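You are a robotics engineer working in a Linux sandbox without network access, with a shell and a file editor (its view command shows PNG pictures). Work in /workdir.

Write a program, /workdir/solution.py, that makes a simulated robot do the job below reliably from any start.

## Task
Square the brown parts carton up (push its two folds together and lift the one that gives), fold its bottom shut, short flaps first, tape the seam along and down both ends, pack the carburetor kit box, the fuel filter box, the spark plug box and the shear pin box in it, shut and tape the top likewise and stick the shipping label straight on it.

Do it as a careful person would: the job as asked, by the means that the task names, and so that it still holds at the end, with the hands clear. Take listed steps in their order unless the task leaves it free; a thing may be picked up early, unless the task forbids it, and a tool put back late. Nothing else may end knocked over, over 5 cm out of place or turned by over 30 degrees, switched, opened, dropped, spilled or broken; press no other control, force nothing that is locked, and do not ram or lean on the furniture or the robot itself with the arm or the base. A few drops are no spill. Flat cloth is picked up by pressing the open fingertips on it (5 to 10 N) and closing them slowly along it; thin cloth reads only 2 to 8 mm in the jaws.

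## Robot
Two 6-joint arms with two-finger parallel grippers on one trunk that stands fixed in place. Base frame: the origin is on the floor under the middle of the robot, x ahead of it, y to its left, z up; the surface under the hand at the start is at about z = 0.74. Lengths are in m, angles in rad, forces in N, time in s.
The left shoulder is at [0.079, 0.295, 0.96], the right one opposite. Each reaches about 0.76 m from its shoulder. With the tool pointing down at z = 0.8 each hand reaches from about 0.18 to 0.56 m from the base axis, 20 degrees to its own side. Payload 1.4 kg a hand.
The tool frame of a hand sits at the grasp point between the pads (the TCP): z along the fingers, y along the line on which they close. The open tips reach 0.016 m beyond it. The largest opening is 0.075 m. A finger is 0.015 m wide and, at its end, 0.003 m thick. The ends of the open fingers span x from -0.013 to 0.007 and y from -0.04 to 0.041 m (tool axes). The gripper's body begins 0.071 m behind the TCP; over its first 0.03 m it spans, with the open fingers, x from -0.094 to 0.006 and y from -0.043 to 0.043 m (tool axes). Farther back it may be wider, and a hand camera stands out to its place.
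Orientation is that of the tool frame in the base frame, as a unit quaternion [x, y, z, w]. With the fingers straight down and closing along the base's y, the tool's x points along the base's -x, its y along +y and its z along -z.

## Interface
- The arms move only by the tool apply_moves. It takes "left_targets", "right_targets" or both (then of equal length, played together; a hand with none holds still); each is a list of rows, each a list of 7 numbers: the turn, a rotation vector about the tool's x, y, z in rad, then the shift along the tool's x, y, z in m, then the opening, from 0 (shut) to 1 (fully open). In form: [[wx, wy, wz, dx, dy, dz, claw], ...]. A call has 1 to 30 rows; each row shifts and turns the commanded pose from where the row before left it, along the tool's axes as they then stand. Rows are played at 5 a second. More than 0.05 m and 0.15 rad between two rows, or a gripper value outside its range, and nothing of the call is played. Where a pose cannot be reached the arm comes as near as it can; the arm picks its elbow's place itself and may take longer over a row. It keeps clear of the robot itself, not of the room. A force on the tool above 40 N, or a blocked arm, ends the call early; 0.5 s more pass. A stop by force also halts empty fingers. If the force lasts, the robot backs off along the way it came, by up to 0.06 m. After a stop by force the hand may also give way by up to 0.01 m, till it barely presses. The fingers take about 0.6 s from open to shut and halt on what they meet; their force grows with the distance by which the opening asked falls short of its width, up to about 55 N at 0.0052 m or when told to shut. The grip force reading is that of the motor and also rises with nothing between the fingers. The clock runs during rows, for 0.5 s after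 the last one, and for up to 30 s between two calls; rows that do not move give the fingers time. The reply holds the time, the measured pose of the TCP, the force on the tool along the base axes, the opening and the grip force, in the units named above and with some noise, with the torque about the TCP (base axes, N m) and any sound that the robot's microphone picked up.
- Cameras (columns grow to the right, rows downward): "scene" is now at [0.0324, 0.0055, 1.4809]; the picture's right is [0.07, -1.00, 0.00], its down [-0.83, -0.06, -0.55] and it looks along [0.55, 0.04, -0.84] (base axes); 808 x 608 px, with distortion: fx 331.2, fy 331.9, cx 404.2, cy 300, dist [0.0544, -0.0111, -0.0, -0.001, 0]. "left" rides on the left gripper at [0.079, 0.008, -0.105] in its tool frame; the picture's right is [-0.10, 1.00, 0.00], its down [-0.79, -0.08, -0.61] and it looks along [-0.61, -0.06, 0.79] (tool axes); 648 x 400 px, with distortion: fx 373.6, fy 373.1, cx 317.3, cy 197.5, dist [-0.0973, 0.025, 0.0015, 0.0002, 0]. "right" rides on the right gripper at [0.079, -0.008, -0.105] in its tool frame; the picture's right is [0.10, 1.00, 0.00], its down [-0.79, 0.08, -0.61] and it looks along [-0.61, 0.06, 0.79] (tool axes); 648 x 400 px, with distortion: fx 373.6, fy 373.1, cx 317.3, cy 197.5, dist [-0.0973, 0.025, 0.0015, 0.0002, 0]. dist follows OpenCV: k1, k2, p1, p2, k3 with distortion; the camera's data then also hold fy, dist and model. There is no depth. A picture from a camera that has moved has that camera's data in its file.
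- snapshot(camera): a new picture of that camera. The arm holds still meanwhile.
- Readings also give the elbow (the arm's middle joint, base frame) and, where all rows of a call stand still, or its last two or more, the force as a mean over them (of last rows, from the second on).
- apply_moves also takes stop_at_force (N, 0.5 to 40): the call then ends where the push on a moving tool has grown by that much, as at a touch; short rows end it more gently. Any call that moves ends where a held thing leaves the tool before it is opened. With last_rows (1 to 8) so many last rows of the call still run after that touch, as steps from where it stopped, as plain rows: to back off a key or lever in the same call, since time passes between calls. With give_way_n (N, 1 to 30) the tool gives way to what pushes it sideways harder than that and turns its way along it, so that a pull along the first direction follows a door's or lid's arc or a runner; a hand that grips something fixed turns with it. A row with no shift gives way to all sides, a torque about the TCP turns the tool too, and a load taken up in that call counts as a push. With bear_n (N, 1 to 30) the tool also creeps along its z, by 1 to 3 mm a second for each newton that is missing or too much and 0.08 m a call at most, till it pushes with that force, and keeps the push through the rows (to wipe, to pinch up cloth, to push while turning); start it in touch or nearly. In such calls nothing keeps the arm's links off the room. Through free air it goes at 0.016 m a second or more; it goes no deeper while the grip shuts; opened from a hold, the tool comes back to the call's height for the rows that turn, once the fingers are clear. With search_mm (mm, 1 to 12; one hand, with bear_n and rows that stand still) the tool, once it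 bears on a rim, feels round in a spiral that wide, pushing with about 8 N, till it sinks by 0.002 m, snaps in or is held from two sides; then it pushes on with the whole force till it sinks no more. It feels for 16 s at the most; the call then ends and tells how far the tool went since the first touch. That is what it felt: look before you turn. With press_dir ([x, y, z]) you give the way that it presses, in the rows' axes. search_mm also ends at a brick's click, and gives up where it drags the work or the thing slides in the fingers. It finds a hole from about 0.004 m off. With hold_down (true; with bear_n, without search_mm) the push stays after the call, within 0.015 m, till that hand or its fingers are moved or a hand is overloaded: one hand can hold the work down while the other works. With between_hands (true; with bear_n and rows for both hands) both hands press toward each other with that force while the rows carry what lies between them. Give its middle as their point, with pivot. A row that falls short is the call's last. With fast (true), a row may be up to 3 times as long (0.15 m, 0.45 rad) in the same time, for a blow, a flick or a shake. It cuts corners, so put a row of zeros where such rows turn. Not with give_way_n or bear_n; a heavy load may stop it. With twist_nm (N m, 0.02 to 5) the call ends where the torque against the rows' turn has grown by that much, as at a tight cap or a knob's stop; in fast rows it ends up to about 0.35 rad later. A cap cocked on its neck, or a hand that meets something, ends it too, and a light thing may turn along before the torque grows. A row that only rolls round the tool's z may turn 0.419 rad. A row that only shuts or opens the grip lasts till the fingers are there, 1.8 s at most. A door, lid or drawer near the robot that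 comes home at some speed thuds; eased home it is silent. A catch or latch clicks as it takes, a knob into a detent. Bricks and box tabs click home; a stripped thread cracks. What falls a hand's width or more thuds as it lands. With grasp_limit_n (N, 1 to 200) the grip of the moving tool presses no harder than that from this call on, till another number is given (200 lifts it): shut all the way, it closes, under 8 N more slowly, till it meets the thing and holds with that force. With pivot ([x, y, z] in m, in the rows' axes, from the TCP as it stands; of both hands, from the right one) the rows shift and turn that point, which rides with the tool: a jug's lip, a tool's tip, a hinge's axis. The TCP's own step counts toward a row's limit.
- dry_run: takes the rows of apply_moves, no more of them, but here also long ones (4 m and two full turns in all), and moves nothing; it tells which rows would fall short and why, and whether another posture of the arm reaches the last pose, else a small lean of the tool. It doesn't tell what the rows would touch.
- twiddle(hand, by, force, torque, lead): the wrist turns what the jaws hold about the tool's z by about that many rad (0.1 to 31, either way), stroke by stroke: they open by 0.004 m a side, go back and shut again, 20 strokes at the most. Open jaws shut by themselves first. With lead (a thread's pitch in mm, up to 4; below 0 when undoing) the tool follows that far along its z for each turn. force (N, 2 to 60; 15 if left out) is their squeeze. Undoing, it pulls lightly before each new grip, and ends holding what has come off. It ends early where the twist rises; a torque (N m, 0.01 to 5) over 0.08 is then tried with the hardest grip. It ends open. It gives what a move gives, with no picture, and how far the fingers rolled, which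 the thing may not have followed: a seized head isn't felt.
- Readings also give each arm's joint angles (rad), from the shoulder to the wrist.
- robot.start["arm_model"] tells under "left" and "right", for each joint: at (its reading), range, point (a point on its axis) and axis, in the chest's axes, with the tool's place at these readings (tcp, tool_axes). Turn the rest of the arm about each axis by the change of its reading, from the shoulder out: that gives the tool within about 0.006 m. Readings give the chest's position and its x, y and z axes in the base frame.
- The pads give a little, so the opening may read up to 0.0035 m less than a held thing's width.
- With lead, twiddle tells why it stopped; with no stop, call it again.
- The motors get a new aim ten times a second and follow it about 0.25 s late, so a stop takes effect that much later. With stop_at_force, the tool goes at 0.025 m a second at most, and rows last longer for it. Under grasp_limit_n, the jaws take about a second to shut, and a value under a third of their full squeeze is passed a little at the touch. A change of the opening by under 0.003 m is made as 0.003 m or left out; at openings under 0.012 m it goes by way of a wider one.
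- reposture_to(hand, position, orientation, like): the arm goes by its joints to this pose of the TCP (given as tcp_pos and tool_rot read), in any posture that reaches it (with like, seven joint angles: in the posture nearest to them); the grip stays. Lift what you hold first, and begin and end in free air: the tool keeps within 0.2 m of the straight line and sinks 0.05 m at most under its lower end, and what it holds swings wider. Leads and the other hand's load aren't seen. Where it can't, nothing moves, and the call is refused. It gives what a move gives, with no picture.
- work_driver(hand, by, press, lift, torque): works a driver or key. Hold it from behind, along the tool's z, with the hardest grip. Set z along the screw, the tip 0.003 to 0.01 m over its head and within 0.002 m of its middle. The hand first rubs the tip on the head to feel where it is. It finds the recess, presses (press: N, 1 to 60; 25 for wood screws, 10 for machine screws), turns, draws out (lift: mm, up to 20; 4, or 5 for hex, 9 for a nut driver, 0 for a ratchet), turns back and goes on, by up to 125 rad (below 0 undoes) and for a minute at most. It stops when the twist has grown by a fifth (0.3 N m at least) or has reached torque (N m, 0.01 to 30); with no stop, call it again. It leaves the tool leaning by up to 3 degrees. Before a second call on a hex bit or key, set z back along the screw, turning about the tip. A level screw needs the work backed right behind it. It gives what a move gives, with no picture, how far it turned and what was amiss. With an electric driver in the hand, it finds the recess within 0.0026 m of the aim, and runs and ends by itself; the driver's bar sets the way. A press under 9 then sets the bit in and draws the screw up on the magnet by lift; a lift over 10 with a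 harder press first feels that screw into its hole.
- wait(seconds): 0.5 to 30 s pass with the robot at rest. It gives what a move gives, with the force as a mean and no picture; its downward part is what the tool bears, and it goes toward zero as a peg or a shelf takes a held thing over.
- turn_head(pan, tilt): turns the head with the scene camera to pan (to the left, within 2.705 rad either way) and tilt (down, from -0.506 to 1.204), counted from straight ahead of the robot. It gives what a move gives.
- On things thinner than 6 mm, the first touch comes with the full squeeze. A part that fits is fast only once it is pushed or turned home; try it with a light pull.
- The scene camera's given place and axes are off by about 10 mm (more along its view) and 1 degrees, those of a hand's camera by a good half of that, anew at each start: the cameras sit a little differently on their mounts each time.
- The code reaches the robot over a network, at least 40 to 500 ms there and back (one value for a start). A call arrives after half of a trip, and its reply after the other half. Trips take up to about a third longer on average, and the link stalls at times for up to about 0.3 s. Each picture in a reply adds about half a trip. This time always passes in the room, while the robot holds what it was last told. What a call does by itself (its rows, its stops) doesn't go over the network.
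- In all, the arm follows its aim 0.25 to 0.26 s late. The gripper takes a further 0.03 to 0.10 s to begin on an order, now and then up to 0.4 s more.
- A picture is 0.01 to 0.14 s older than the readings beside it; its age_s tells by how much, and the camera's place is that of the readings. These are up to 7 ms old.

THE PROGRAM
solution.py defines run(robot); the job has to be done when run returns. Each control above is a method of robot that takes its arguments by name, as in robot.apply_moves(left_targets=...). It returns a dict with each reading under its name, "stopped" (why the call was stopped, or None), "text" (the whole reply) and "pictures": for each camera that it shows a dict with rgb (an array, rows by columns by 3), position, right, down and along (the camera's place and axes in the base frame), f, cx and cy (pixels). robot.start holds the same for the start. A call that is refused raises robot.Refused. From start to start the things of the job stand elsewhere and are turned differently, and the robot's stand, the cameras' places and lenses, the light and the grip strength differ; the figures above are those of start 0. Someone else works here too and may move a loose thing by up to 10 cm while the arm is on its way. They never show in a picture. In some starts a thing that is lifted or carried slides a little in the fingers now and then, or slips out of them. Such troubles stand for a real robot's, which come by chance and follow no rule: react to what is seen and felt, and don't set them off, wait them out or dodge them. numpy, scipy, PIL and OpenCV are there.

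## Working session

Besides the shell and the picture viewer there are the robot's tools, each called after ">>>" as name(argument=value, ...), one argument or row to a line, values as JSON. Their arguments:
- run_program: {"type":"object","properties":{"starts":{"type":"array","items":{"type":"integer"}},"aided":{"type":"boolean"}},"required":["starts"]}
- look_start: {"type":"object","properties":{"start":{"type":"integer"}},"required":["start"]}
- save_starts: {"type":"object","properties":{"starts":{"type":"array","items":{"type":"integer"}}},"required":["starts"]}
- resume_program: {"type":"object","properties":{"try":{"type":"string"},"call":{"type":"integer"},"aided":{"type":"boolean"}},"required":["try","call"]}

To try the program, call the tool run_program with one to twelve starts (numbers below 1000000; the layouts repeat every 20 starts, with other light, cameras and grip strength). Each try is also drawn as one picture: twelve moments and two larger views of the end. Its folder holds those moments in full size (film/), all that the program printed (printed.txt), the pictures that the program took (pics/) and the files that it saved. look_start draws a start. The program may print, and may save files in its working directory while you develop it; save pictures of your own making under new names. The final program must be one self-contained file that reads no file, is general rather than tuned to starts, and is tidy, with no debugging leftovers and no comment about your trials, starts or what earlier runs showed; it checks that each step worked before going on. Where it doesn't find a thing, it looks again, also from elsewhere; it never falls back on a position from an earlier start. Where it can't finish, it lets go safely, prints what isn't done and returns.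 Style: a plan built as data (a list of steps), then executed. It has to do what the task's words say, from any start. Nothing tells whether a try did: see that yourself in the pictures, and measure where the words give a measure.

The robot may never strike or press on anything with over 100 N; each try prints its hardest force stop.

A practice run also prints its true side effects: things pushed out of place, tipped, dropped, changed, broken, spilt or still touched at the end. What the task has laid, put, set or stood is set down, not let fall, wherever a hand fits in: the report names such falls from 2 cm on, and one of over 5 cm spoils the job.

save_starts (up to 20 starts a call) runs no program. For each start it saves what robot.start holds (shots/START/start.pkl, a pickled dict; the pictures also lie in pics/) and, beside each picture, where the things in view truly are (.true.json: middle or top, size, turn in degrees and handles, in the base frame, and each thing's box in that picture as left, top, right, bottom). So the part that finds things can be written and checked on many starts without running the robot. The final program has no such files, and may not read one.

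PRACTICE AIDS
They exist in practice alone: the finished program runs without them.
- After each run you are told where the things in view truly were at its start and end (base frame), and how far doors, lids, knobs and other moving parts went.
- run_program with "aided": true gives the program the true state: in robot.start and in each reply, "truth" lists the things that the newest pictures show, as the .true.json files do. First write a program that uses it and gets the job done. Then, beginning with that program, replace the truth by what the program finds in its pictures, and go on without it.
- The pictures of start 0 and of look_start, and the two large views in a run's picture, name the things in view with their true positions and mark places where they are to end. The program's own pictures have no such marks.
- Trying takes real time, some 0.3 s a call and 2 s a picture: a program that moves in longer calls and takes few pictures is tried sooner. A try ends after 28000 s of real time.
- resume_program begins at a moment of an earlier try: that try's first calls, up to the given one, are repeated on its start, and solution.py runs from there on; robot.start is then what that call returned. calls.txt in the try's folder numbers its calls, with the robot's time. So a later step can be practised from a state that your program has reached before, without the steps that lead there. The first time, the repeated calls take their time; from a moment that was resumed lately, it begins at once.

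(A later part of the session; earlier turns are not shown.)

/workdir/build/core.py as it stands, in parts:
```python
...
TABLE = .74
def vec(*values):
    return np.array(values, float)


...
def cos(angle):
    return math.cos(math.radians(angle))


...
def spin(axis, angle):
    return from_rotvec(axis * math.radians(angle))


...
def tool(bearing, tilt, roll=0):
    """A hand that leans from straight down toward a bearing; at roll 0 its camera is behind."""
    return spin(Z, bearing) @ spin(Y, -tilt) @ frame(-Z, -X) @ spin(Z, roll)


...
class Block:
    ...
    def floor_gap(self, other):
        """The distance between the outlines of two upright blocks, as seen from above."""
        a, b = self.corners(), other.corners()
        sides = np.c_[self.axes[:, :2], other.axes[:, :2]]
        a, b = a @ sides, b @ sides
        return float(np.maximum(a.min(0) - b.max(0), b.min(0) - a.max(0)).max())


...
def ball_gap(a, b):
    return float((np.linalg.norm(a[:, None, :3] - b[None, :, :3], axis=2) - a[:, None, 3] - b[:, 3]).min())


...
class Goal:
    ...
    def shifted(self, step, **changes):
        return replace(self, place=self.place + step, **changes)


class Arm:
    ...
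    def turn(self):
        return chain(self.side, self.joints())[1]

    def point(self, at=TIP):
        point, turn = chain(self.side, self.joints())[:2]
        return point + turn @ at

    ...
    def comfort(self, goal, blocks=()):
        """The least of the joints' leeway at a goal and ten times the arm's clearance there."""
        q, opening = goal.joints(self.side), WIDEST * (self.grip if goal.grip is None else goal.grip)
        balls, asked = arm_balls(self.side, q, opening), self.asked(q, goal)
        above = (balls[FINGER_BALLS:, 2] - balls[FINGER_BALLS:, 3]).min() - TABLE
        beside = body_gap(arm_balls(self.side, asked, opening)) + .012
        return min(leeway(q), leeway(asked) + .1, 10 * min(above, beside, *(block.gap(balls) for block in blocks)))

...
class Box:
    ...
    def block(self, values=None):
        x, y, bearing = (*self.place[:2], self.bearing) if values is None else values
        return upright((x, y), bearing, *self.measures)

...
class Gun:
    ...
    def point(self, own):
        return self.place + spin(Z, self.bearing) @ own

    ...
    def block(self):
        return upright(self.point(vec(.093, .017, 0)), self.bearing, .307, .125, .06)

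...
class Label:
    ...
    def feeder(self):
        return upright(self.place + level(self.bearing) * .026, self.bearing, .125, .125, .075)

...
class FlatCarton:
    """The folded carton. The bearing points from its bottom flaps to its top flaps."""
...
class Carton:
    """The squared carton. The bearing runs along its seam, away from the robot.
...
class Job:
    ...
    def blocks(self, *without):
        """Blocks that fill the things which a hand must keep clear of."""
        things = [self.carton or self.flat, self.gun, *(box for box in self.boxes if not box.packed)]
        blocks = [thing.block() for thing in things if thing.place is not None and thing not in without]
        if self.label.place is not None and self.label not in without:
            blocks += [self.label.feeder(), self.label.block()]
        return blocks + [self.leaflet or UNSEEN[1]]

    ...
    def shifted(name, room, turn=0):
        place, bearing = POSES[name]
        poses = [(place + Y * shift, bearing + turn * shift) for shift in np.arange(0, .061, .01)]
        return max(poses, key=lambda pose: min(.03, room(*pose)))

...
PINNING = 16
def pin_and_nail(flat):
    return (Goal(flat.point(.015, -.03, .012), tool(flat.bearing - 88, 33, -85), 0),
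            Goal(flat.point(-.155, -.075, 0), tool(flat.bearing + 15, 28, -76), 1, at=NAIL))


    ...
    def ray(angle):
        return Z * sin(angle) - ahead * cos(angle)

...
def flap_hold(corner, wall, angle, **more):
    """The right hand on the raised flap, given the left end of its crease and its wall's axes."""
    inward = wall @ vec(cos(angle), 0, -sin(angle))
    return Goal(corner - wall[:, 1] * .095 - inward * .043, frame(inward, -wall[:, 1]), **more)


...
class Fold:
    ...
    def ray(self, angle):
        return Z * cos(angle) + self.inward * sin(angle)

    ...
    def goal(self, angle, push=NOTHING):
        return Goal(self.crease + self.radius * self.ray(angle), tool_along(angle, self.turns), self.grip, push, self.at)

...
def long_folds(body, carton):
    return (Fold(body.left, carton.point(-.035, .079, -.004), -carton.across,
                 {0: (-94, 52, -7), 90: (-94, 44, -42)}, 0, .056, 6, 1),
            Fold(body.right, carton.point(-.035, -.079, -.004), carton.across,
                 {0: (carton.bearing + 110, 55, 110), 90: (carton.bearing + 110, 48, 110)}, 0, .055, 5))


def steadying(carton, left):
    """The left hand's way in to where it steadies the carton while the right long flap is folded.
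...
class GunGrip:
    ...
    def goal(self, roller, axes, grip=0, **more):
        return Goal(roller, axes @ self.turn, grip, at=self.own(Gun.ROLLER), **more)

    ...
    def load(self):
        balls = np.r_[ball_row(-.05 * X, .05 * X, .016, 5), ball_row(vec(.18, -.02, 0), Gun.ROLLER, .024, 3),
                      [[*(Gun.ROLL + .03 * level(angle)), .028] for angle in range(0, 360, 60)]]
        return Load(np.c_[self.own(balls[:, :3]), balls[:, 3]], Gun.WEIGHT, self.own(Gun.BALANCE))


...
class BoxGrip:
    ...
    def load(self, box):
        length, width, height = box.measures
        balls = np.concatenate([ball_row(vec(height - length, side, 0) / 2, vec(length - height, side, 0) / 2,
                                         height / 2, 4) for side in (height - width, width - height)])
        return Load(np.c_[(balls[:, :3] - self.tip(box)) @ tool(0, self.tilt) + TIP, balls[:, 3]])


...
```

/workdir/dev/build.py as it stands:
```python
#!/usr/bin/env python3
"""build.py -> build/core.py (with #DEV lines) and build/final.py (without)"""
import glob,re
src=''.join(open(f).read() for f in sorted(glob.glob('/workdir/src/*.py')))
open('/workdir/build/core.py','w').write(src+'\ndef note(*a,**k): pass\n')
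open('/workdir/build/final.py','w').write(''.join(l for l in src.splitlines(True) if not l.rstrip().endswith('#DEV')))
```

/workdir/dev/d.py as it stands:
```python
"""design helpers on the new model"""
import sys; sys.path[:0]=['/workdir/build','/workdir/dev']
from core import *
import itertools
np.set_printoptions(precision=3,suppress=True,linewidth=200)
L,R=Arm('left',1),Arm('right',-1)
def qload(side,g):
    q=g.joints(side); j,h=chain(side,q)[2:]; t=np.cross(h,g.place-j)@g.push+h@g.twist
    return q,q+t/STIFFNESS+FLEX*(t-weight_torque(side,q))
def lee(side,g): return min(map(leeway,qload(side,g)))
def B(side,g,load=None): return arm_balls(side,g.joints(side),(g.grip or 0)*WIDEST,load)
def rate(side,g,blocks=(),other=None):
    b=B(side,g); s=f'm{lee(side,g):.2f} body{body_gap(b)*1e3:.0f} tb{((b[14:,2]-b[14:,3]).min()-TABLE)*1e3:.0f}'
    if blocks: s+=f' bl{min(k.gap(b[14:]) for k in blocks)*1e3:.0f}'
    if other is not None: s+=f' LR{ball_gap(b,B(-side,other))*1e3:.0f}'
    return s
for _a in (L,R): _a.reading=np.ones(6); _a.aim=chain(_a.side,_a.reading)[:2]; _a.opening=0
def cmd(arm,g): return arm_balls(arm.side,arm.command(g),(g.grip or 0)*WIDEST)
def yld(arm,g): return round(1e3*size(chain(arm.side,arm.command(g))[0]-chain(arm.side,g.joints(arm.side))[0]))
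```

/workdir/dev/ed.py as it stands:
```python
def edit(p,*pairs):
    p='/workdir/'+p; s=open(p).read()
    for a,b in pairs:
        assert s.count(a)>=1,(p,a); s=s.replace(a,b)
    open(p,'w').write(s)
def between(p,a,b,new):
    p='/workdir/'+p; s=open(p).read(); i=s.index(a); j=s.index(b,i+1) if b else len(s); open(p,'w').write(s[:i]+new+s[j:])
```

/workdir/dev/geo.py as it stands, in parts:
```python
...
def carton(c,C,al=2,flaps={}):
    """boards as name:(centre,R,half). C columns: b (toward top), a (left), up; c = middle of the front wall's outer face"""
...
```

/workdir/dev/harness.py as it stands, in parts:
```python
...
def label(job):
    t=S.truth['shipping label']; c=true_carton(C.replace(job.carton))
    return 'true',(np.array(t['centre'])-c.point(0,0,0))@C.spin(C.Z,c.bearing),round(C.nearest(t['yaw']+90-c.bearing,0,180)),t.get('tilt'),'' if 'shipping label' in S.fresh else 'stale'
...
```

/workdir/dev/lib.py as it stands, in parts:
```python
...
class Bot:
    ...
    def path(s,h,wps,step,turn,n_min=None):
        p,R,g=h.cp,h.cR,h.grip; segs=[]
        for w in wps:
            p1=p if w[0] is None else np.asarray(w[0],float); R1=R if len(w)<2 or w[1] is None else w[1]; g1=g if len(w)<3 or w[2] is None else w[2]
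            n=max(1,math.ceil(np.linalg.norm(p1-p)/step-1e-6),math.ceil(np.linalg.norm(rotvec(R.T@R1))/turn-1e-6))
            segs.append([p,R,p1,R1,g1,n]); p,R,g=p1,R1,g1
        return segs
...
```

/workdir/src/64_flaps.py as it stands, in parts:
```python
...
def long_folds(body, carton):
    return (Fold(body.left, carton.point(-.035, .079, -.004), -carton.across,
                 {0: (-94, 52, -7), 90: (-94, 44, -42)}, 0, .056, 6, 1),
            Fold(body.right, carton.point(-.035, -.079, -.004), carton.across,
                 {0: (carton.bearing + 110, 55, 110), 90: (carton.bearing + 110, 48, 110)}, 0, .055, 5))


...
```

```bash
cd /workdir && grep -n "NAIL" runs/081_start16/core_used.py | head -3; cat > /tmp/ws3.py <<'E'
from d import *
class B_: left,right=L,R
for db,tilt,roll in ((110,48,110),(110,28,110),(90,28,90),(90,20,90),(110,20,110),(90,25,60),(70,25,50),(90,25,120),(90,45,90)):
  out=[]
  for x,y,b in ((.41,-.04,-35),(.41,-.04,-25),(.435,-.04,-27),(.41,.02,-27),(.385,-.065,-38)):
    v=[];g=[]
    for q in (0,2):
      c=Carton(vec(x,y,TABLE),b,np.zeros(4),q)
      l,r=long_folds(B_,c)
      pin=replace(r.goal(90,-8*Z),turn=tool(b+db,tilt,roll))
      for a in (0,45,88):
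        p=replace(pin,push=pin.push+6*c.across*cos(a)); gl=l.goal(a,6*l.ray(a+90))
        v.append(R.comfort(p)); g.append(min(ball_gap(cmd(L,gl),cmd(R,p))+.003,ball_gap(B(1,gl),B(-1,p))))
    out.append((round(100*min(v)),round(1e3*min(g))))
  print(db,tilt,roll,out)
E
dev/py /tmp/ws3.py; grep ck07 runs/082_start0/marks.txt | cut -c1-30;  grep ck22 runs/082_start0/marks.txt | cut -c1-30; grep -E "ck07|ck22" runs/082_start12/marks.txt | cut -c1-30
```

```text
1260:NAIL = vec(0, WIDEST / 2, .016)      # the inner face of one open fingertip
1266:            Goal(flat.point(-.155, -.075, 0), tool(flat.bearing + 15, 28, -76), 1, at=NAIL))
1341:    right, ahead, floor = body.right, level(flat.bearing), body.right.point(NAIL)[2] - TABLE
110 48 110 [(80, 38), (78, 39), (79, 38), (87, 38), (63, 38)]
110 28 110 [(82, 35), (70, 36), (68, 36), (75, 36), (86, 35)]
90 28 90 [(89, 36), (87, 36), (85, 36), (89, 36), (79, 35)]
90 20 90 [(73, 35), (68, 35), (66, 35), (67, 35), (77, 34)]
110 20 110 [(65, 34), (57, 35), (54, 35), (57, 35), (70, 34)]
90 25 60 [(82, 27), (76, 21), (74, 22), (76, 22), (85, 29)]
70 25 50 [(85, 34), (84, 28), (82, 29), (81, 29), (77, 35)]
90 25 120 [(38, 36), (59, 36), (58, 36), (41, 36), (34, 36)]
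90 45 90 [(65, 38), (75, 38), (83, 38), (83, 38), (49, 38)]
ck07_217.pkl 363.2 0.2514 0.50
ck07_254.pkl 427.8 0.2508 0.50
ck07_286.pkl 486.9 0.2498 0.50
ck22_656.pkl 1156.5 0.249 0.50
ck22_724.pkl 1296.0 0.2492 0.5
ck22_792.pkl 1435.6 0.2497 0.5
ck22_861.pkl 1576.0 0.2489 0.5
ck07_194.pkl 326.6 0.255 0.500
ck07_230.pkl 389.2 0.2547 0.49
ck07_262.pkl 447.0 0.2553 0.49
ck22_659.pkl 1150.5 0.2541 0.5
ck22_728.pkl 1289.0 0.254 0.49
ck22_796.pkl 1426.4 0.2497 0.4
ck22_865.pkl 1565.1 0.2513 0.4
```

```bash
cd /workdir && cat > /tmp/ws3.py <<'E'
from d import *
class B_: left,right=L,R
for db,tilt,roll in ((110,48,110),(110,26,110),(100,24,100),(90,24,90),(110,26,90),(120,26,110)):
  out=[]
  for x,y,b in ((.41,-.04,-35),(.41,-.04,-25),(.435,-.04,-27),(.41,.02,-27),(.385,-.065,-38)):
    g=[]
    for q in (0,2):
      c=Carton(vec(x,y,TABLE),b,np.zeros(4),q)
      l,r=long_folds(B_,c); over,near,st=steadying(c,l)
      pin=replace(r.goal(90,-8*Z),turn=tool(b+db,tilt,roll))
      g.append(round(1e3*min(min(ball_gap(cmd(L,gl),cmd(R,pin))+.003,ball_gap(B(1,gl),B(-1,pin))) for gl in (st,near,over))))
    out.append(g)
  print(db,tilt,roll,out)
E
dev/py /tmp/ws3.py
```

```text
110 48 110 [[99, 45], [100, 45], [100, 45], [100, 45], [99, 45]]
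110 26 110 [[95, 20], [95, 20], [95, 20], [95, 20], [94, 20]]
100 24 100 [[94, 15], [95, 15], [95, 15], [95, 15], [94, 15]]
90 24 90 [[94, 12], [95, 12], [95, 12], [95, 12], [94, 12]]
110 26 90 [[92, 13], [93, 13], [92, 13], [92, 13], [92, 13]]
120 26 110 [[93, 17], [93, 17], [93, 17], [93, 17], [92, 17]]
```

```bash
cd /workdir && dev/py <<'E'
from ed import *
edit('src/64_flaps.py',("{0: (carton.bearing + 110, 55, 110), 90: (carton.bearing + 110, 48, 110)}, 0, .055, 5))",
"{angle: (carton.bearing + 110, tilt, 110) for angle, tilt in ((0, 55), (45, 46), (90, 25))}, 0, .055, 5))"))
E
python3 dev/build.py && cat > solution.py <<'E'
import sys; sys.path.insert(0,'/workdir/dev'); import harness
def run(robot): harness.run(robot,stop=8,strict=True)
E
cat dev/lg | head -30
```

```text
#!/usr/bin/env python3
"""lg RUN[_startS] [from-step] [to-step] [width] : compact log; state only when it changes"""
import sys,glob,re
run=sys.argv[1]; a=int(sys.argv[2]) if len(sys.argv)>2 else 0; b=int(sys.argv[3]) if len(sys.argv)>3 else 99; W=int(sys.argv[4]) if len(sys.argv)>4 else 170
for d in sorted(glob.glob(f'/workdir/runs/{run}' if '_' in run else f'/workdir/runs/{run}_*'),key=lambda s:int(s.rsplit('start')[1])):
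    print('###',d.split('/')[-1]); k=0; last={}; out=[]
    for l in open(d+'/log.txt'):
        l=l.rstrip()
        if l.startswith('== '): k=int(l.split()[1])
        st=''
        if '|' in l and not l.startswith('    '):
            l,_,c=l.rpartition('|'); cur={re.match(r'[A-Za-z]+',t).group():t for t in c.split()}
            if 'C' in cur and len(cur)>=len(last)-2-9*(k<5 or len(cur)>3): st=' '.join([t for n,t in cur.items() if last.get(n)!=t]+[n+'0' for n in last if n not in cur]); last=cur
        if not(a<=k<=b) and not l.startswith(('END','FAIL','  @','TROUBLE')): continue
        l=' '.join(l.split(' ')) if l.startswith('    ') else ' '.join(l.split())
        m=re.search(r'L \S+ \S+ o\d+ (?=R)',l)
        if m:
            if m.group()==globals().get('pl'): l=l.replace(pl,'')
            pl=m.group()
        if l.startswith('    ') and out: out[-1]+=' >'+l.strip(); continue
        if re.match(r'#\d+ (wait|turn_head)$',l) and not st: continue
        out.append(l+(' | '+st if st else ''))
    print('\n'.join(x[:W] for x in out))
```

>>> resume_program(
  try="082_start0",
  call=217,
  aided=true,
)

```text
start 0: the program ran to its end; ended at 429 s after 38 calls; force stops 0; side effects: none; picture: runs/083_start0/film.png
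truly, at the start (base frame, m): brown parts carton middle [0.413, 0.027, 0.742], turned -75.0 degrees; carburetor kit box middle [0.301, 0.264, 0.757], turned 61.0 degrees; brown parts carton inside top [0.368, 0.015, 0.818], turned -75.0 degrees; fuel filter box middle [0.413, 0.206, 0.761], turned 171.0 degrees; spark plug box middle [0.573, 0.145, 0.753], turned 87.0 degrees; shear pin box middle [0.355, 0.4, 0.755], turned 145.0 degrees; shipping label middle [0.621, -0.263, 0.815], turned -75.0 degrees; brown parts carton back bottom flap middle [0.364, -0.142, 0.751], turned to 0.0 degrees (shut 90.0, open 0.0); brown parts carton front bottom flap middle [0.325, 0.003, 0.742], turned to 0.0 degrees (shut 90.0, open 0.0); brown parts carton left bottom flap middle [0.321, 0.033, 0.748], turned to 0.0 degrees (shut 90.0, open 0.0); brown parts carton back wall middle [0.452, -0.118, 0.751], turned to 178.0 degrees (shut 90.0, open 0.0); brown parts carton left wall middle [0.406, 0.056, 0.748], turned to 2.0 degrees (shut 90.0, open 0.0); brown parts carton back top flap middle [0.541, -0.094, 0.751], turned to 0.0 degrees (shut 90.0, open 0.0); brown parts carton left top flap middle [0.49, 0.079, 0.748], turned to 0.0 degrees (shut 90.0, open 0.0); brown parts carton front top flap middle [0.502, 0.05, 0.742], turned to 0.0 degrees (shut 90.0, open 0.0); red tape gun middle [0.379, -0.373, 0.769], turned -5.0 degrees
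truly, at the end (base frame, m): brown parts carton middle [0.44, 0.033, 0.869], turned 151.0 degrees; carburetor kit box middle [0.515, 0.333, 0.757], turned -30.0 degrees; fuel filter box middle [0.337, 0.272, 0.761], turned 180.0 degrees; spark plug box middle [0.49, 0.479, 0.753], turned -29.0 degrees; shear pin box middle [0.355, 0.4, 0.755], turned 145.0 degrees; shipping label middle [0.621, -0.263, 0.815], turned -75.0 degrees; red tape gun middle [0.379, -0.373, 0.769], turned -5.0 degrees; brown parts carton back wall middle [0.361, -0.099, 0.869], turned to 92.6 degrees (shut 90.0, open 0.0)
truly, parts that move: brown parts carton back bottom flap turns from 90 (shut) to 0 (open) degrees: 0 at the start, -85.6 to 90.3 on the way, 53.3 at the end; brown parts carton front bottom flap turns from 90 (shut) to 0 (open) degrees: 0 at the start, 0 to 90.3 on the way, 53.2 at the end; brown parts carton left bottom flap turns from 90 (shut) to 0 (open) degrees: 0 at the start, 0 to 147.2 on the way, 89.3 at the end; brown parts carton back wall turns from 90 (shut) to 0 (open) degrees: 178 at the start, 45 to 178 on the way, 92.6 at the end; brown parts carton left wall turns from 90 (shut) to 0 (open) degrees: 2 at the start, 2 to 135 on the way, 87.4 at the end; brown parts carton back top flap turns from 90 (shut) to 0 (open) degrees: 0 at the start, -0.5 to 7.6 on the way, 2.1 at the end; brown parts carton left top flap turns from 90 (shut) to 0 (open) degrees: 0 at the start, -0.2 to 0 on the way, -0.2 at the end; brown parts carton front top flap turns from 90 (shut) to 0 (open) degrees: 0 at the start, -2.5 to 2.7 on the way, 0.6 at the end
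```

```bash
cd /workdir && dev/lg 083_start0 7 8 170 | tail -24; cat > solution.py <<'E'
import sys; sys.path.insert(0,'/workdir/dev'); import harness
def run(robot): harness.run(robot,strict=True)
E
dev/lg 082_start3 2 3 200 | head -70
```

```text
#231 look scene | C[400,-34,869]y151t90
#232 L 424,78,955 e-3,-1,1 o0 R 360,-32,920 e10,16,28 o0 | bbf90 lbf90
#233 L 413,57,975 e1,0,-3 o0 >felt [143] [53] ((6 10)) [0,0,0]
#234 L 399,41,979 e15,15,-7 o0 R 361,-28,920 e-13,-2,14 o0 | C[401,-31,869]y151t90 btf3 fbf14 >felt [20.8] [61] ((6 13)) [0,0,0]
#235 L 390,27,974 e16,11,8 o0 R 363,-28,919 e-9,2,17 o0 | C[401,-33,869]y151t90 btf4 fbf25 >felt [35.6] [65] ((6 7)) [-169,-455,0]
#236 L 385,19,969 e14,4,22 o0 R 363,-28,920 e-1,9,22 o0 | C[400,-33,869]y151t90 btf5 fbf35 >felt [44.9] [67] ((6 -1)) [-553,-948,0]
#237 L 383,12,963 e9,-6,30 o0 R 364,-29,921 e9,17,27 o0 | C[400,-34,869]y151t90 fbf45 >felt [52.6] [68] ((6 -12)) [-0.9,-1.4,0.0]
#238 L 383,12,955 e6,-11,36 o0 R 363,-30,920 e20,25,31 o0 | C[399,-35,869]y151t90 btf6 fbf49 >felt [58.3] [64] ((6 -25)) [-1.4,-1.9,0.0]
#239 L 383,11,951 e5,-13,37 o0 R 364,-32,920 e25,27,33 o0 | C[399,-36,869]y151t90 btf7 fbf53 >felt [61.8] [63] ((6 -25)) [-1.9,-2.2,0.0]
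#240 L 383,9,947 e5,-17,39 o0 R 362,-31,920 e28,28,33 o0 | fbf60 >felt [66.5] [62] ((7 -25)) [-2.3,-2.2,0.0]
#241 L 382,8,941 e3,-19,40 o0 R 363,-32,920 e33,31,34 o0 | C[398,-37,869]y151t90 fbf66 >felt [71.3] [62] ((7 -25)) [-2.6,-2.3,0.0]
#242 L 382,7,936 e1,-22,39 o0 R 363,-32,920 e38,34,35 o0 | fbf74 >felt [76.8] [61] ((7 -25)) [-3.0,-2.4,0.0]
#243 L 381,5,931 e-1,-25,37 o0 R 363,-31,921 e42,37,35 o0 | C[398,-37,868]y151t90 btf8 fbf81 >felt [81.6] [62] ((7 -25)) [-3.3,-2.4,0.0]
#244 L 381,6,929 e-2,-26,36 o0 R 362,-32,921 e45,38,36 o0 | fbf84 >felt [83.1] [61] ((7 -25)) [-3.7,-2.5,0.0]
#245 L 381,5,925 e-2,-28,36 o0 R 360,-33,921 e45,37,36 o0 | fbf89 ftf-2 >felt [87.0] [61] ((8 -25)) [-3.9,-2.5,0.0]
#246 L 382,6,925 e5,-21,34 o0 R 360,-34,920 e10,16,29 o0 | C[399,-36,869]y151t90 btf7 fbf90
#247 wait | ftf0
#248 look scene
#249 L 406,47,1034 e-2,-1,2 o0 R 334,-68,1025 e-2,1,-6 o0 | C[400,-33,869]y151t90 bbf53 btf2 fbf53 lbf89 lw87 rbf89
#250 L 261,499,1030 e1,-1,0 o75
#251 R 262,-500,1030 e1,0,1 o75
#252 look scene >carton [394,-37] -28.1 -4.7 [93.8,95.0,55.0,49.7] 95 (err [-6,-4] 1 true 89,89,53,53)
#254 look scene
END done t 429 real 69
### 082_start3
TROUBLE 1 Trouble('the spark plug box is not where it was')
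@ see_box:2081 < grip_box:2096 < move_box:2142 < clear_work_area:2151 < carry_out:2441
== 2 raise a flap of the flat carton (call 120, t 179)
#121 look scene >find flat carton ([357,-38,740] -14.2 96 100) >ease -302m >drag [380,-15,740] -20.0 902m 547m
#122 L 379,48,799 e1,3,7 o18
#123 R 337,-116,796 e1,4,5 o0
#124 look scene >confirm flat carton ([1,1,0] -111m 99 68)
#125 L 375,51,748 e10,-6,16 o0 R 332,-122,748 e8,7,10 o0
#126 L 391,63,746 e-3,-9,13 o0 R 339,-110,749 e-11,-11,7 o0
#127 L 407,71,747 e-5,-6,14 o0 R 348,-98,749 e-11,-13,8 o0
#128 L 408,71,747 e-5,-4,14 o0 R 347,-98,749 e-12,-14,8 o0
#129 L 404,72,792 e-4,1,-4 o0 R 344,-101,792 e-3,-2,-6 o0
#130 L 262,504,1034 e2,4,4 o74
#131 R 262,-500,1025 e2,0,-4 o75
#132 look scene >find flat carton ([376,-21,740] -18.7 95 100) >ease -120m >drag [380,-15,740] -20.0 902m 556m
#133 L 402,59,799 e-2,0,7 o14
#134 R 350,-101,797 e1,1,6 o0
#135 look scene >confirm flat carton ([1,1,0] -15m 98 69)
#136 L 399,64,748 e9,-6,17 o0 R 345,-105,748 e7,6,12 o0
#137 L 407,75,747 e-1,-11,15 o0 R 347,-96,750 e-3,-11,9 o0
#138 L 408,76,747 e-2,-5,15 o0 R 347,-95,749 e-5,-11,9 o0
#139 L 404,78,792 e-4,2,-4 o0 R 345,-99,796 e-3,-3,-3 o0
#140 L 262,502,1032 e2,2,2 o75
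#141 R 259,-503,1026 e-1,-2,-4 o75
#142 look scene >find flat carton ([380,-16,740] -19.4 95 100) >ease -82m >drag [380,-15,740] -20.0 902m 512m
#143 L 406,66,799 e-2,1,7 o19
#144 R 354,-98,797 e2,-2,6 o0
#145 look scene >confirm flat carton ([2,1,0] -195m 98 69)
#146 L 403,68,748 e8,-7,17 o0 R 347,-101,749 e7,5,12 o0
#147 L 411,70,747 e-4,-8,13 o0 R 343,-94,749 e18,3,13 o0
#148 L 411,70,747 e-3,-5,13 o0 R 344,-94,749 e14,3,13 o0
#149 L 407,73,791 e-4,2,-5 o0 R 341,-97,794 e-3,-3,-5 o0
#150 L 260,501,1030 e0,1,0 o75
#151 R 259,-502,1027 e-1,-2,-2 o75
#152 look scene >find flat carton ([383,-13,740] -23.6 95 100) >ease -57m >drag [395,10,740] -20.0 899m 635m
#153 L 415,64,798 e-1,-1,7 o15
#154 R 349,-89,799 e0,1,6 o0
#155 look scene >confirm flat carton ([1,1,0] 97m 98 69)
#156 L 411,69,747 e8,-6,17 o1 R 344,-93,749 e7,7,13 o0
#157 L 415,82,746 e6,-21,16 o0 R 350,-85,749 e-12,-12,8 o0
#158 L 420,92,746 e4,-20,16 o0 R 362,-76,749 e-13,-15,9 o0
#159 L 420,95,746 e3,-15,16 o0 R 364,-72,749 e-13,-16,10 o0
#160 L 417,99,792 e-4,3,-4 o0 R 361,-77,793 e-4,-5,-6 o0
#161 L 258,504,1032 e-2,4,2 o75
#162 R 260,-501,1030 e0,-1,0 o75
print: Trying to raise a flap of the flat carton: the flat carton cannot be brought within reach.
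TROUBLE 2 Trouble('the flat carton cannot be brought within reach')
@ place_flat:1367 < raise_flap:1386 < carry_out:2441
#163 look scene
#164 L 255,503,1114 e-2,-1,3 o75
#165 R 260,-501,1110 e0,0,0 o75
#166 L 259,499,1031 e-1,-1,2 o75
#167 R 260,-501,1031 e0,-1,1 o75
== 2 raise a flap of the flat carton (call 168, t 280)
#169 look scene >find flat carton ([396,7,740] -19.3 95 100) >ease -59m >drag [395,10,740] -20.0 902m 679m
#170 L 421,89,797 e-3,2,5 o18
#171 R 368,-71,796 e0,2,5 o0
#172 look scene >confirm flat carton ([1,1,0] 176m 98 69)
#173 L 420,90,748 e10,-7,17 o0 R 364,-75,748 e8,7,14 o0
#174 L 419,92,746 e15,-24,17 o0 R 362,-74,749 e16,-6,14 o0
#175 L 420,93,747 e12,-21,17 o0 R 362,-73,749 e13,-8,14 o0
#176 L 416,96,791 e-4,2,-5 o0 R 358,-77,793 e-3,-4,-6 o0
#177 L 260,502,1035 e0,1,4 o75
#178 R 261,-504,1028 e0,-4,-2 o75
#179 look scene >find flat carton ([396,8,740] -19.4 95 100) >ease -61m >drag [395,10,740] -20.0 902m 680m
#180 L 423,89,797 e-1,1,5 o11
#181 R 368,-72,797 e0,0,5 o0
#182 look scene >confirm flat carton ([1,1,0] -10m 98 70)
#183 L 420,92,747 e10,-6,16 o0 R 362,-75,749 e7,7,14 o0
```

>>> resume_program(
  try="082_start0",
  call=656,
  aided=true,
)

```text
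start 0: the program ran to its end; ended at 1165 s after 5 calls; force stops 0; side effects: parcel front top is still touched; picture: runs/084_start0/film.png
truly, at the start (base frame, m): brown parts carton middle [0.413, 0.027, 0.742], turned -75.0 degrees; carburetor kit box middle [0.301, 0.264, 0.757], turned 61.0 degrees; brown parts carton inside top [0.368, 0.015, 0.818], turned -75.0 degrees; fuel filter box middle [0.413, 0.206, 0.761], turned 171.0 degrees; spark plug box middle [0.573, 0.145, 0.753], turned 87.0 degrees; shear pin box middle [0.355, 0.4, 0.755], turned 145.0 degrees; shipping label middle [0.621, -0.263, 0.815], turned -75.0 degrees; brown parts carton back bottom flap middle [0.364, -0.142, 0.751], turned to 0.0 degrees (shut 90.0, open 0.0); brown parts carton front bottom flap middle [0.325, 0.003, 0.742], turned to 0.0 degrees (shut 90.0, open 0.0); brown parts carton left bottom flap middle [0.321, 0.033, 0.748], turned to 0.0 degrees (shut 90.0, open 0.0); brown parts carton back wall middle [0.452, -0.118, 0.751], turned to 178.0 degrees (shut 90.0, open 0.0); brown parts carton left wall middle [0.406, 0.056, 0.748], turned to 2.0 degrees (shut 90.0, open 0.0); brown parts carton back top flap middle [0.541, -0.094, 0.751], turned to 0.0 degrees (shut 90.0, open 0.0); brown parts carton left top flap middle [0.49, 0.079, 0.748], turned to 0.0 degrees (shut 90.0, open 0.0); brown parts carton front top flap middle [0.502, 0.05, 0.742], turned to 0.0 degrees (shut 90.0, open 0.0); red tape gun middle [0.379, -0.373, 0.769], turned -5.0 degrees
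truly, at the end (base frame, m): carburetor kit box middle [0.414, 0.023, 0.757], turned -35.0 degrees; spark plug box middle [0.442, -0.09, 0.753], turned -38.0 degrees; shipping label middle [0.621, -0.263, 0.815], turned -75.0 degrees; red tape gun middle [0.395, -0.44, 0.769], turned -95.0 degrees
truly, parts that move: brown parts carton back bottom flap turns from 90 (shut) to 0 (open) degrees: 0 at the start, -23.2 to 90.4 on the way, 54.2 at the end; brown parts carton front bottom flap turns from 90 (shut) to 0 (open) degrees: 0 at the start, 0 to 90.3 on the way, 63.1 at the end; brown parts carton left bottom flap turns from 90 (shut) to 0 (open) degrees: 0 at the start, 0 to 90.4 on the way, 88 at the end; brown parts carton back wall turns from 90 (shut) to 0 (open) degrees: 178 at the start, 87.6 to 178 on the way, 89 at the end; brown parts carton left wall turns from 90 (shut) to 0 (open) degrees: 2 at the start, 2 to 92.4 on the way, 90.9 at the end; brown parts carton back top flap turns from 90 (shut) to 0 (open) degrees: 0 at the start, -1.2 to 42.6 on the way, 22.7 at the end; brown parts carton left top flap turns from 90 (shut) to 0 (open) degrees: 0 at the start, -0.2 to 2 on the way, 0.9 at the end; brown parts carton front top flap turns from 90 (shut) to 0 (open) degrees: 0 at the start, -3.5 to 18.7 on the way, 7.5 at the end
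```

```bash
cd /workdir && cat src/62_square.py
```

```text
# ---------------------------------------------------------------------------------------------
# Squaring the carton
# ---------------------------------------------------------------------------------------------

NAIL = vec(0, WIDEST / 2, .016)      # the inner face of one open fingertip
PINNING = 16


def pin_and_nail(flat):
    return (Goal(flat.point(.015, -.03, .012), tool(flat.bearing - 88, 33, -85), 0),
            Goal(flat.point(-.155, -.075, 0), tool(flat.bearing + 15, 28, -76), 1, at=NAIL))


def raising_ease(job, flat):
    """How easy it is to raise and take the flap of the flat carton, if it lies like this."""
    (left, right), (pin, nail), blocks = job.body.arms, pin_and_nail(flat), job.blocks(job.flat)
    hold = flap_hold(flat.point(-.053, .03, .009), spin(Z, flat.bearing), 44, grip=.85)
    return min(left.comfort(replace(pin, push=-PINNING * Z), blocks),
               *(right.comfort(goal, blocks) for goal in (nail, replace(nail, push=-5 * Z), nail.shifted(Z * .05),
                                                          hold, hold.shifted(-hold.turn[:, 2] * .055))))


def drag_flat(job, spot):
    """Press a fingertip of each hand on the flat carton and slide it to a spot."""
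    body, flat, blocks = job.body, job.flat, job.blocks(job.flat)
    count = 2 + int(flat.way_to(spot) / .03)
    poses = [flat.toward(spot, share) for share in np.linspace(0, 1, count)]

    def track(arm, ahead, aside, bearing, tilt, roll):
        points = np.array([pose.point(ahead, arm.side * aside, .011) for pose in poses])
        pull = 2.8 * unit(points[-1] - points[0] + 1e-6)
        return [Goal(point, tool(-arm.side * bearing, tilt, -arm.side * roll), 0, pull - 8 * Z) for point in points]

    def easiest(arm, ahead):
        """A fingertip only grips while it leans by no more than 30 degrees."""
        tracks = [track(arm, ahead, aside, *turn) for aside in (.085, .12, .06) for turn in (
            (0, 10, 0), (20, 20, 0), (20, 30, 0), (50, 30, 0), (50, 30, 85), (80, 30, 85))]
        return max(((min(arm.comfort(goal, blocks) for goal in (goals[0], goals[-1])), goals) for goals in tracks),
                   key=lambda pair: min(.3, pair[0]))

    both = max(([easiest(arm, ahead) for arm in body.arms] for ahead in (0, .04, -.04, .09, -.085)),
               key=lambda pairs: min(.3, pairs[0][0], pairs[1][0]))
    tracks = {arm: goals for arm, (_, goals) in zip(body.arms, both)}
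    note('drag', spot.place, float(spot.bearing), both[0][0], both[1][0])  #DEV
    for arm, goals in tracks.items():
        job.travel(arm, goals[0].shifted(Z * .04, push=NOTHING))
    job.confirm(flat)
    body.move({arm: [replace(goals[0], push=push) for push in (NOTHING, -8 * Z)] for arm, goals in tracks.items()}, step=.01)
    lag = dict.fromkeys(tracks, NOTHING)
    for k in [*range(1, count), -1]:
        body.move({arm: [goals[k].shifted(lag[arm])] for arm, goals in tracks.items()}, step=.01)
        misses = {arm: goals[k].place - arm.point() for arm, goals in tracks.items()}
        if any(size(miss) > .03 or miss[2] > .011 for miss in misses.values()):
            break
        lag = {arm: (lag[arm] + .6 * at_height(miss, 0)).clip(-.02, .02) for arm, miss in misses.items()}
    body.move({arm: [arm.here(), arm.here().shifted(Z * .05)] for arm in tracks}, step=.015)
    flat.place, flat.bearing = spot.place, spot.bearing
    job.park()


def place_flat(job):
    """Slide the flat carton to where both hands can work on it."""
    flat, blocks = job.flat, job.blocks(job.flat)

    def room(spot):
        return min(spot.block().floor_gap(block) for block in blocks if block.half[2])

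    def merit(spot):
        if room(spot) < .005:
            return room(spot) - 1
        squeeze = min(room(flat), .015) - min(room(flat.toward(spot, share)) for share in (.25, .5, .75))
        return min(raising_ease(job, spot), 10 * room(spot) + .1, .35) - .6 * flat.way_to(spot) - 30 * max(0, squeeze)

    for _ in range(4):
        job.find(flat)
        note('ease', raising_ease(job, flat))  #DEV
        if raising_ease(job, flat) > .13:
            return
        drag_flat(job, max((FlatCarton(vec(x, y, TABLE), bearing) for x in np.arange(.38, .49, .015)
                            for y in np.arange(-.14, .09, .025) for bearing in range(-20, 21, 8)), key=merit))
    raise Trouble('the flat carton cannot be brought within reach')


def meet_edge(body, flat, nail):
    """Bring the fingertip against the flap. It would stick on the table, so it skims just above."""
    right, ahead, floor = body.right, level(flat.bearing), body.right.point(NAIL)[2] - TABLE
    body.creep(right, *[replace(nail, place=flat.point(back, -.075, floor + .004))
                        for back in (-.155, -.15, -.143, -.136, -.129, -.122)])
    body.go(right, replace(nail, place=at_height(right.point(NAIL), TABLE + floor + .002), push=5 * ahead - Z), step=.006)
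    miss = right.point(NAIL) - flat.point(-.128, -.075, floor)
    note('edge', floor, miss @ ahead, miss[2])  #DEV
    if abs(miss @ ahead) > .018 or miss[2] > .009:
        raise Trouble('the fingertip does not meet the edge of the flap')


def raise_flap(job):
    """The left hand pins the flat carton, and a right fingertip bends its upper bottom flap up."""
    body, flat = job.body, job.flat
    left, right = body.arms
    place_flat(job)
    ahead, (pin, nail) = level(flat.bearing), pin_and_nail(flat)
    job.travel(left, pin.shifted(Z * .04))
    job.travel(right, nail.shifted(Z * .04))
    job.confirm(flat)
    body.move({left: [pin, replace(pin, push=-PINNING * Z)], right: [nail, replace(nail, push=-5 * Z)]}, step=.01)
    pin = replace(pin, place=left.point())
    body.go(left, replace(pin, push=-PINNING * Z - 2 * ahead))
    meet_edge(body, flat, nail)
    crease, force, last = right.point(NAIL) + ahead * Carton.FLAP, 7, None

    def ray(angle):
        return Z * sin(angle) - ahead * cos(angle)

    for _ in range(14):
        reached = atan((right.point(NAIL) - crease)[2], (crease - right.point(NAIL)) @ ahead)
        note('flap', reached, size(right.point(NAIL) - crease), force)  #DEV
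        if last is not None and last < 25 and reached > last + 35:
            raise Trouble('the fingertip has slipped off the flap')
        if reached > 70:
            break
        if last is not None and reached - last < 5:
            force = min(force + 1, 14)
        last, target = reached, min(reached + 12, 74)
        push = force * ray((reached + target) / 2 + 90) - 4 * ray((reached + target) / 2)
        body.move({left: [replace(pin, push=at_height(-.7 * push, -PINNING))],
                   right: [replace(nail, place=crease + Carton.FLAP * ray(target), push=push)]}, step=.01)
    body.move({left: [replace(pin, push=-10 * Z), pin.shifted(Z * .02)],
               right: [replace(nail, place=flat.point(back, -.075, up)) for back, up in ((-.11, .06), (-.15, .05))]},
              step=.015)
    body.go(left, pin.shifted(vec(0, .15, .13)))
    body.go(right, replace(nail, place=flat.point(-.16, -.10, .13)))
    job.park()
    body.look()


def flap_hold(corner, wall, angle, **more):
    """The right hand on the raised flap, given the left end of its crease and its wall's axes."""
    inward = wall @ vec(cos(angle), 0, -sin(angle))
    return Goal(corner - wall[:, 1] * .095 - inward * .043, frame(inward, -wall[:, 1]), **more)


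def pinch_flap(job):
    body, flat = job.body, job.flat
    right = body.right
    hold = flap_hold(flat.point(-.053, .03, .009), spin(Z, flat.bearing), 44, grip=.85)
    job.travel(right, hold.shifted(-hold.turn[:, 2] * .055))
    body.look(right)  #DEV
    body.go(right, hold, step=.01)
    body.set_grip(right, 0, grasp_limit_n=200)
    body.look(right)  #DEV
    if not .0012 < right.opening < .009:
        raise Trouble('the flap is not between the fingers')
    right.put_back = partial(lay_flat, body, hold)


def lay_flat(body, hold):
    right = body.right
    if right.opening > .001:
        body.go(right, hold.shifted(Z * .08, grip=0), replace(hold, grip=0), step=.015)
    body.release(right, hold.grip)
    body.go(right, right.here().shifted(-right.turn()[:, 2] * .055), step=.015)


def unfolding(share):
    """The held wall's corner and axes, and the axes of the wall beside it, part way through."""
    def part(first, last):
        return first + (last - first) * share

    beside = spin(Z, part(5, 50)) @ spin(Y, part(8, 34)) @ spin(X, -part(12, 16))
    corner = vec(part(.33, .45), part(-.06, -.01), part(.96, 1.09) + .4 * share * (1 - share))
    return corner, beside @ spin(X, 176 * share), beside


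def unfold(job):
    """Lift the carton by the flap and roll it against the left hand, so that its folds close in."""
    body = job.body
    left, right = body.arms

    def hands(share, lead):
        corner, wall, beside = unfolding(share)
        post = Goal(corner + beside @ vec(.035, .105, .005 - lead), tool(-62 - 6 * share, 46 + 20 * share, -45), 0)
        return post, flap_hold(corner, wall, 36, grip=0)

    post, hold = hands(0, -.05)
    body.go(right, right.here().shifted(Z * .08), hold)
    body.travel(left, post.shifted(vec(0, .08, .03)), job.blocks())
    body.go(left, post)
    for shares in ((0, .1, .2, .3), (.4, .5, .6), (.7, .8, .9, 1)):
        posts, holds = zip(*[hands(share, .015 * share) for share in shares])
        body.move({left: posts, right: holds}, step=.02)
        body.look()  #DEV
    post, hold = hands(1, .04)
    body.go(left, post, step=.01)
    body.wait(4)
    body.look()  #DEV
    corner, _, beside = unfolding(1)
    body.go(left, *[replace(post, place=corner + beside @ spin(X, angle) @ vec(.035, .105, .005)) for angle in (20, 40)],
            Goal(vec(.38, .2, 1.15), tool(-50, 70, -45)), step=.02)
    job.park(left)
    body.look()  #DEV


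def stand_up(job):
    """Stand the squared carton bottom up, bend the held flap straight again and let go."""
    body = job.body
    right = body.right
    carton = Carton(*job.poses['working'], np.zeros(4))
    wall = np.c_[-Z, carton.along, -carton.across]
    corner = carton.point(Carton.LENGTH / 2, -Carton.WIDTH / 2, -Carton.BOARD)
    start, lying, _ = unfolding(1)
    body.go(right, *[flap_hold(start + (corner + Z * .035 - start) * share, blend(lying, wall, share), 36)
                     for share in (.25, .5, .75, 1)])
    body.look()  #DEV
    body.go(right, flap_hold(corner - Z * .005, wall, 35), step=.01)
    right.put_back = None
    corner = corner - Z * .005 + right.point() - flap_hold(corner - Z * .005, wall, 35).place
    body.go(right, *[flap_hold(corner, wall, angle, push=-5 * Z) for angle in (35, 25, 15, 5)], step=.01)
    body.look()  #DEV
    here = right.here()
    body.go(right, here)
    body.set_grip(right, .8)
    body.go(right, here.shifted(Z * .03), here.shifted(vec(-.01, -.03, .06)), step=.015)
    job.carton = carton
    job.park()
    job.see_carton()
```

```bash
cd /workdir && ls runs/082_start3/ck* && cat > /tmp/re.py <<'E'
from d import *
import pickle,glob,sys
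job=pickle.load(open(sorted(glob.glob('runs/082_start3/ck02*'))[0],'rb'))[0]
job.body.robot=None
print('feeder',job.label.feeder().middle,job.label.feeder().half,'gun',job.gun.block().middle,[b.place for b in job.boxes],'leaf',job.leaflet and job.leaflet.middle)
left,right=job.body.arms; blocks=job.blocks(job.flat)
def parts(flat):
    pin,nail=pin_and_nail(flat)
    hold=flap_hold(flat.point(-.053,.03,.009),spin(Z,flat.bearing),44,grip=.85)
    room=min(flat.block().floor_gap(b) for b in blocks if b.half[2])
    return [round(1e3*room)]+[round(100*v) for v in (left.comfort(replace(pin,push=-PINNING*Z),blocks),left.comfort(replace(pin,push=-PINNING*Z)),*(right.comfort(g,blocks) for g in (nail,replace(nail,push=-5*Z),nail.shifted(Z*.05),hold,hold.shifted(-hold.turn[:,2]*.055))))]
for x in (.38,.41,.44,.47):
  for y in (-.015,.035,.085):
    for b in (-20,-4,12): print(x,y,b,parts(FlatCarton(vec(x,y,TABLE),b)))
E
dev/py /tmp/re.py
```

```text
runs/082_start3/ck00_0.pkl
runs/082_start3/ck01_63.pkl
runs/082_start3/ck01_73.pkl
runs/082_start3/ck02_120.pkl
runs/082_start3/ck02_168.pkl
runs/082_start3/ck02_214.pkl
runs/082_start3/ck02_260.pklTraceback (most recent call last):
  File "/tmp/re.py", line 1, in <module>
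    from d import *
  File "/workdir/dev/d.py", line 3, in <module>
    from core import *
  File "/workdir/build/core.py", line 7, in <module>
    import re
  File "/tmp/re.py", line 2, in <module>
    import pickle,glob,sys
    __all__.extend([x for x in dir() if re.match("[A-Z][A-Z0-9_]+$", x)])
AttributeError: module 're' has no attribute 'match' (consider renaming '/tmp/re.py' since it has the same name as the standard library module named 're' and prevents importing that standard library module)
```

```bash
cd /workdir && mv /tmp/re.py /tmp/ease3.py && rm -rf /tmp/__pycache__ && dev/py /tmp/ease3.py; cat > solution.py <<'E'
import sys; sys.path.insert(0,'/workdir/dev'); import harness
def run(robot): harness.run(robot)
E
```

```text
feeder [ 0.53  -0.223  0.777] [0.062 0.062 0.037] gun [ 0.352 -0.395  0.77 ] [array([0.374, 0.301, 0.74 ]), array([0.509, 0.268, 0.74 ]), array([0.42 , 0.444, 0.74 ]), array([0.263, 0.439, 0.74 ])] leaf [0.701 0.133 0.873]
0.38 -0.015 -20 [17, 62, 62, -5, -8, -4, 6, -3]
0.38 -0.015 -4 [-24, 62, 62, 4, -1, 5, 17, 0]
0.38 -0.015 12 [-30, 62, 62, 12, 7, 11, 25, 1]
0.38 0.035 -20 [13, 62, 62, -5, -8, -4, 8, -3]
0.38 0.035 -4 [-8, 62, 62, 4, -1, 5, 17, 0]
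0.38 0.035 12 [7, 62, 62, 11, 8, 11, 25, 1]
0.38 0.085 -20 [-34, 62, 62, -5, -8, -4, 9, -3]
0.38 0.085 -4 [-22, 62, 62, 4, -1, 5, 18, 0]
0.38 0.085 12 [-22, 62, 62, 11, 9, 11, 26, 1]
0.41 -0.015 -20 [-11, 62, 62, 8, 1, 26, 18, 19]
0.41 -0.015 -4 [-53, 62, 62, 35, 28, 34, 36, 20]
0.41 -0.015 12 [-37, 62, 62, 41, 33, 41, 43, 26]
0.41 0.035 -20 [3, 62, 62, 9, 0, 26, 18, 20]
0.41 0.035 -4 [-5, 62, 62, 34, 29, 34, 37, 20]
0.41 0.035 12 [8, 62, 62, 41, 34, 41, 43, 26]
0.41 0.085 -20 [-44, 62, 62, 10, 0, 26, 19, 21]
0.41 0.085 -4 [-24, 62, 62, 34, 29, 35, 38, 21]
0.41 0.085 12 [-38, 62, 62, 40, 34, 41, 44, 27]
0.44 -0.015 -20 [-40, 45, 45, 34, 28, 57, 43, 46]
0.44 -0.015 -4 [-53, 62, 62, 65, 57, 64, 58, 47]
0.44 -0.015 12 [-43, 62, 62, 54, 54, 59, 53, 44]
0.44 0.035 -20 [-22, 62, 62, 35, 28, 57, 44, 46]
0.44 0.035 -4 [-3, 62, 62, 64, 58, 64, 59, 47]
0.44 0.035 12 [-10, 62, 62, 70, 62, 71, 66, 54]
0.44 0.085 -20 [-21, 62, 62, 35, 28, 56, 44, 47]
0.44 0.085 -4 [-26, 62, 62, 64, 58, 64, 59, 47]
0.44 0.085 12 [-41, 62, 62, 70, 62, 70, 66, 54]
0.47 -0.015 -20 [-68, -14, -14, 64, 57, 87, 70, 62]
0.47 -0.015 -4 [-51, 48, 54, 75, 75, 82, 70, 76]
0.47 -0.015 12 [-49, 58, 62, 63, 63, 68, 60, 49]
0.47 0.035 -20 [-20, 30, 30, 64, 57, 87, 70, 62]
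0.47 0.035 -4 [-6, 57, 62, 75, 75, 94, 70, 76]
0.47 0.035 12 [-40, 62, 62, 75, 75, 83, 70, 68]
0.47 0.085 -20 [-31, 48, 48, 64, 57, 81, 70, 54]
0.47 0.085 -4 [-28, 62, 62, 75, 75, 94, 70, 76]
0.47 0.085 12 [-38, 62, 62, 75, 75, 101, 70, 83]
```

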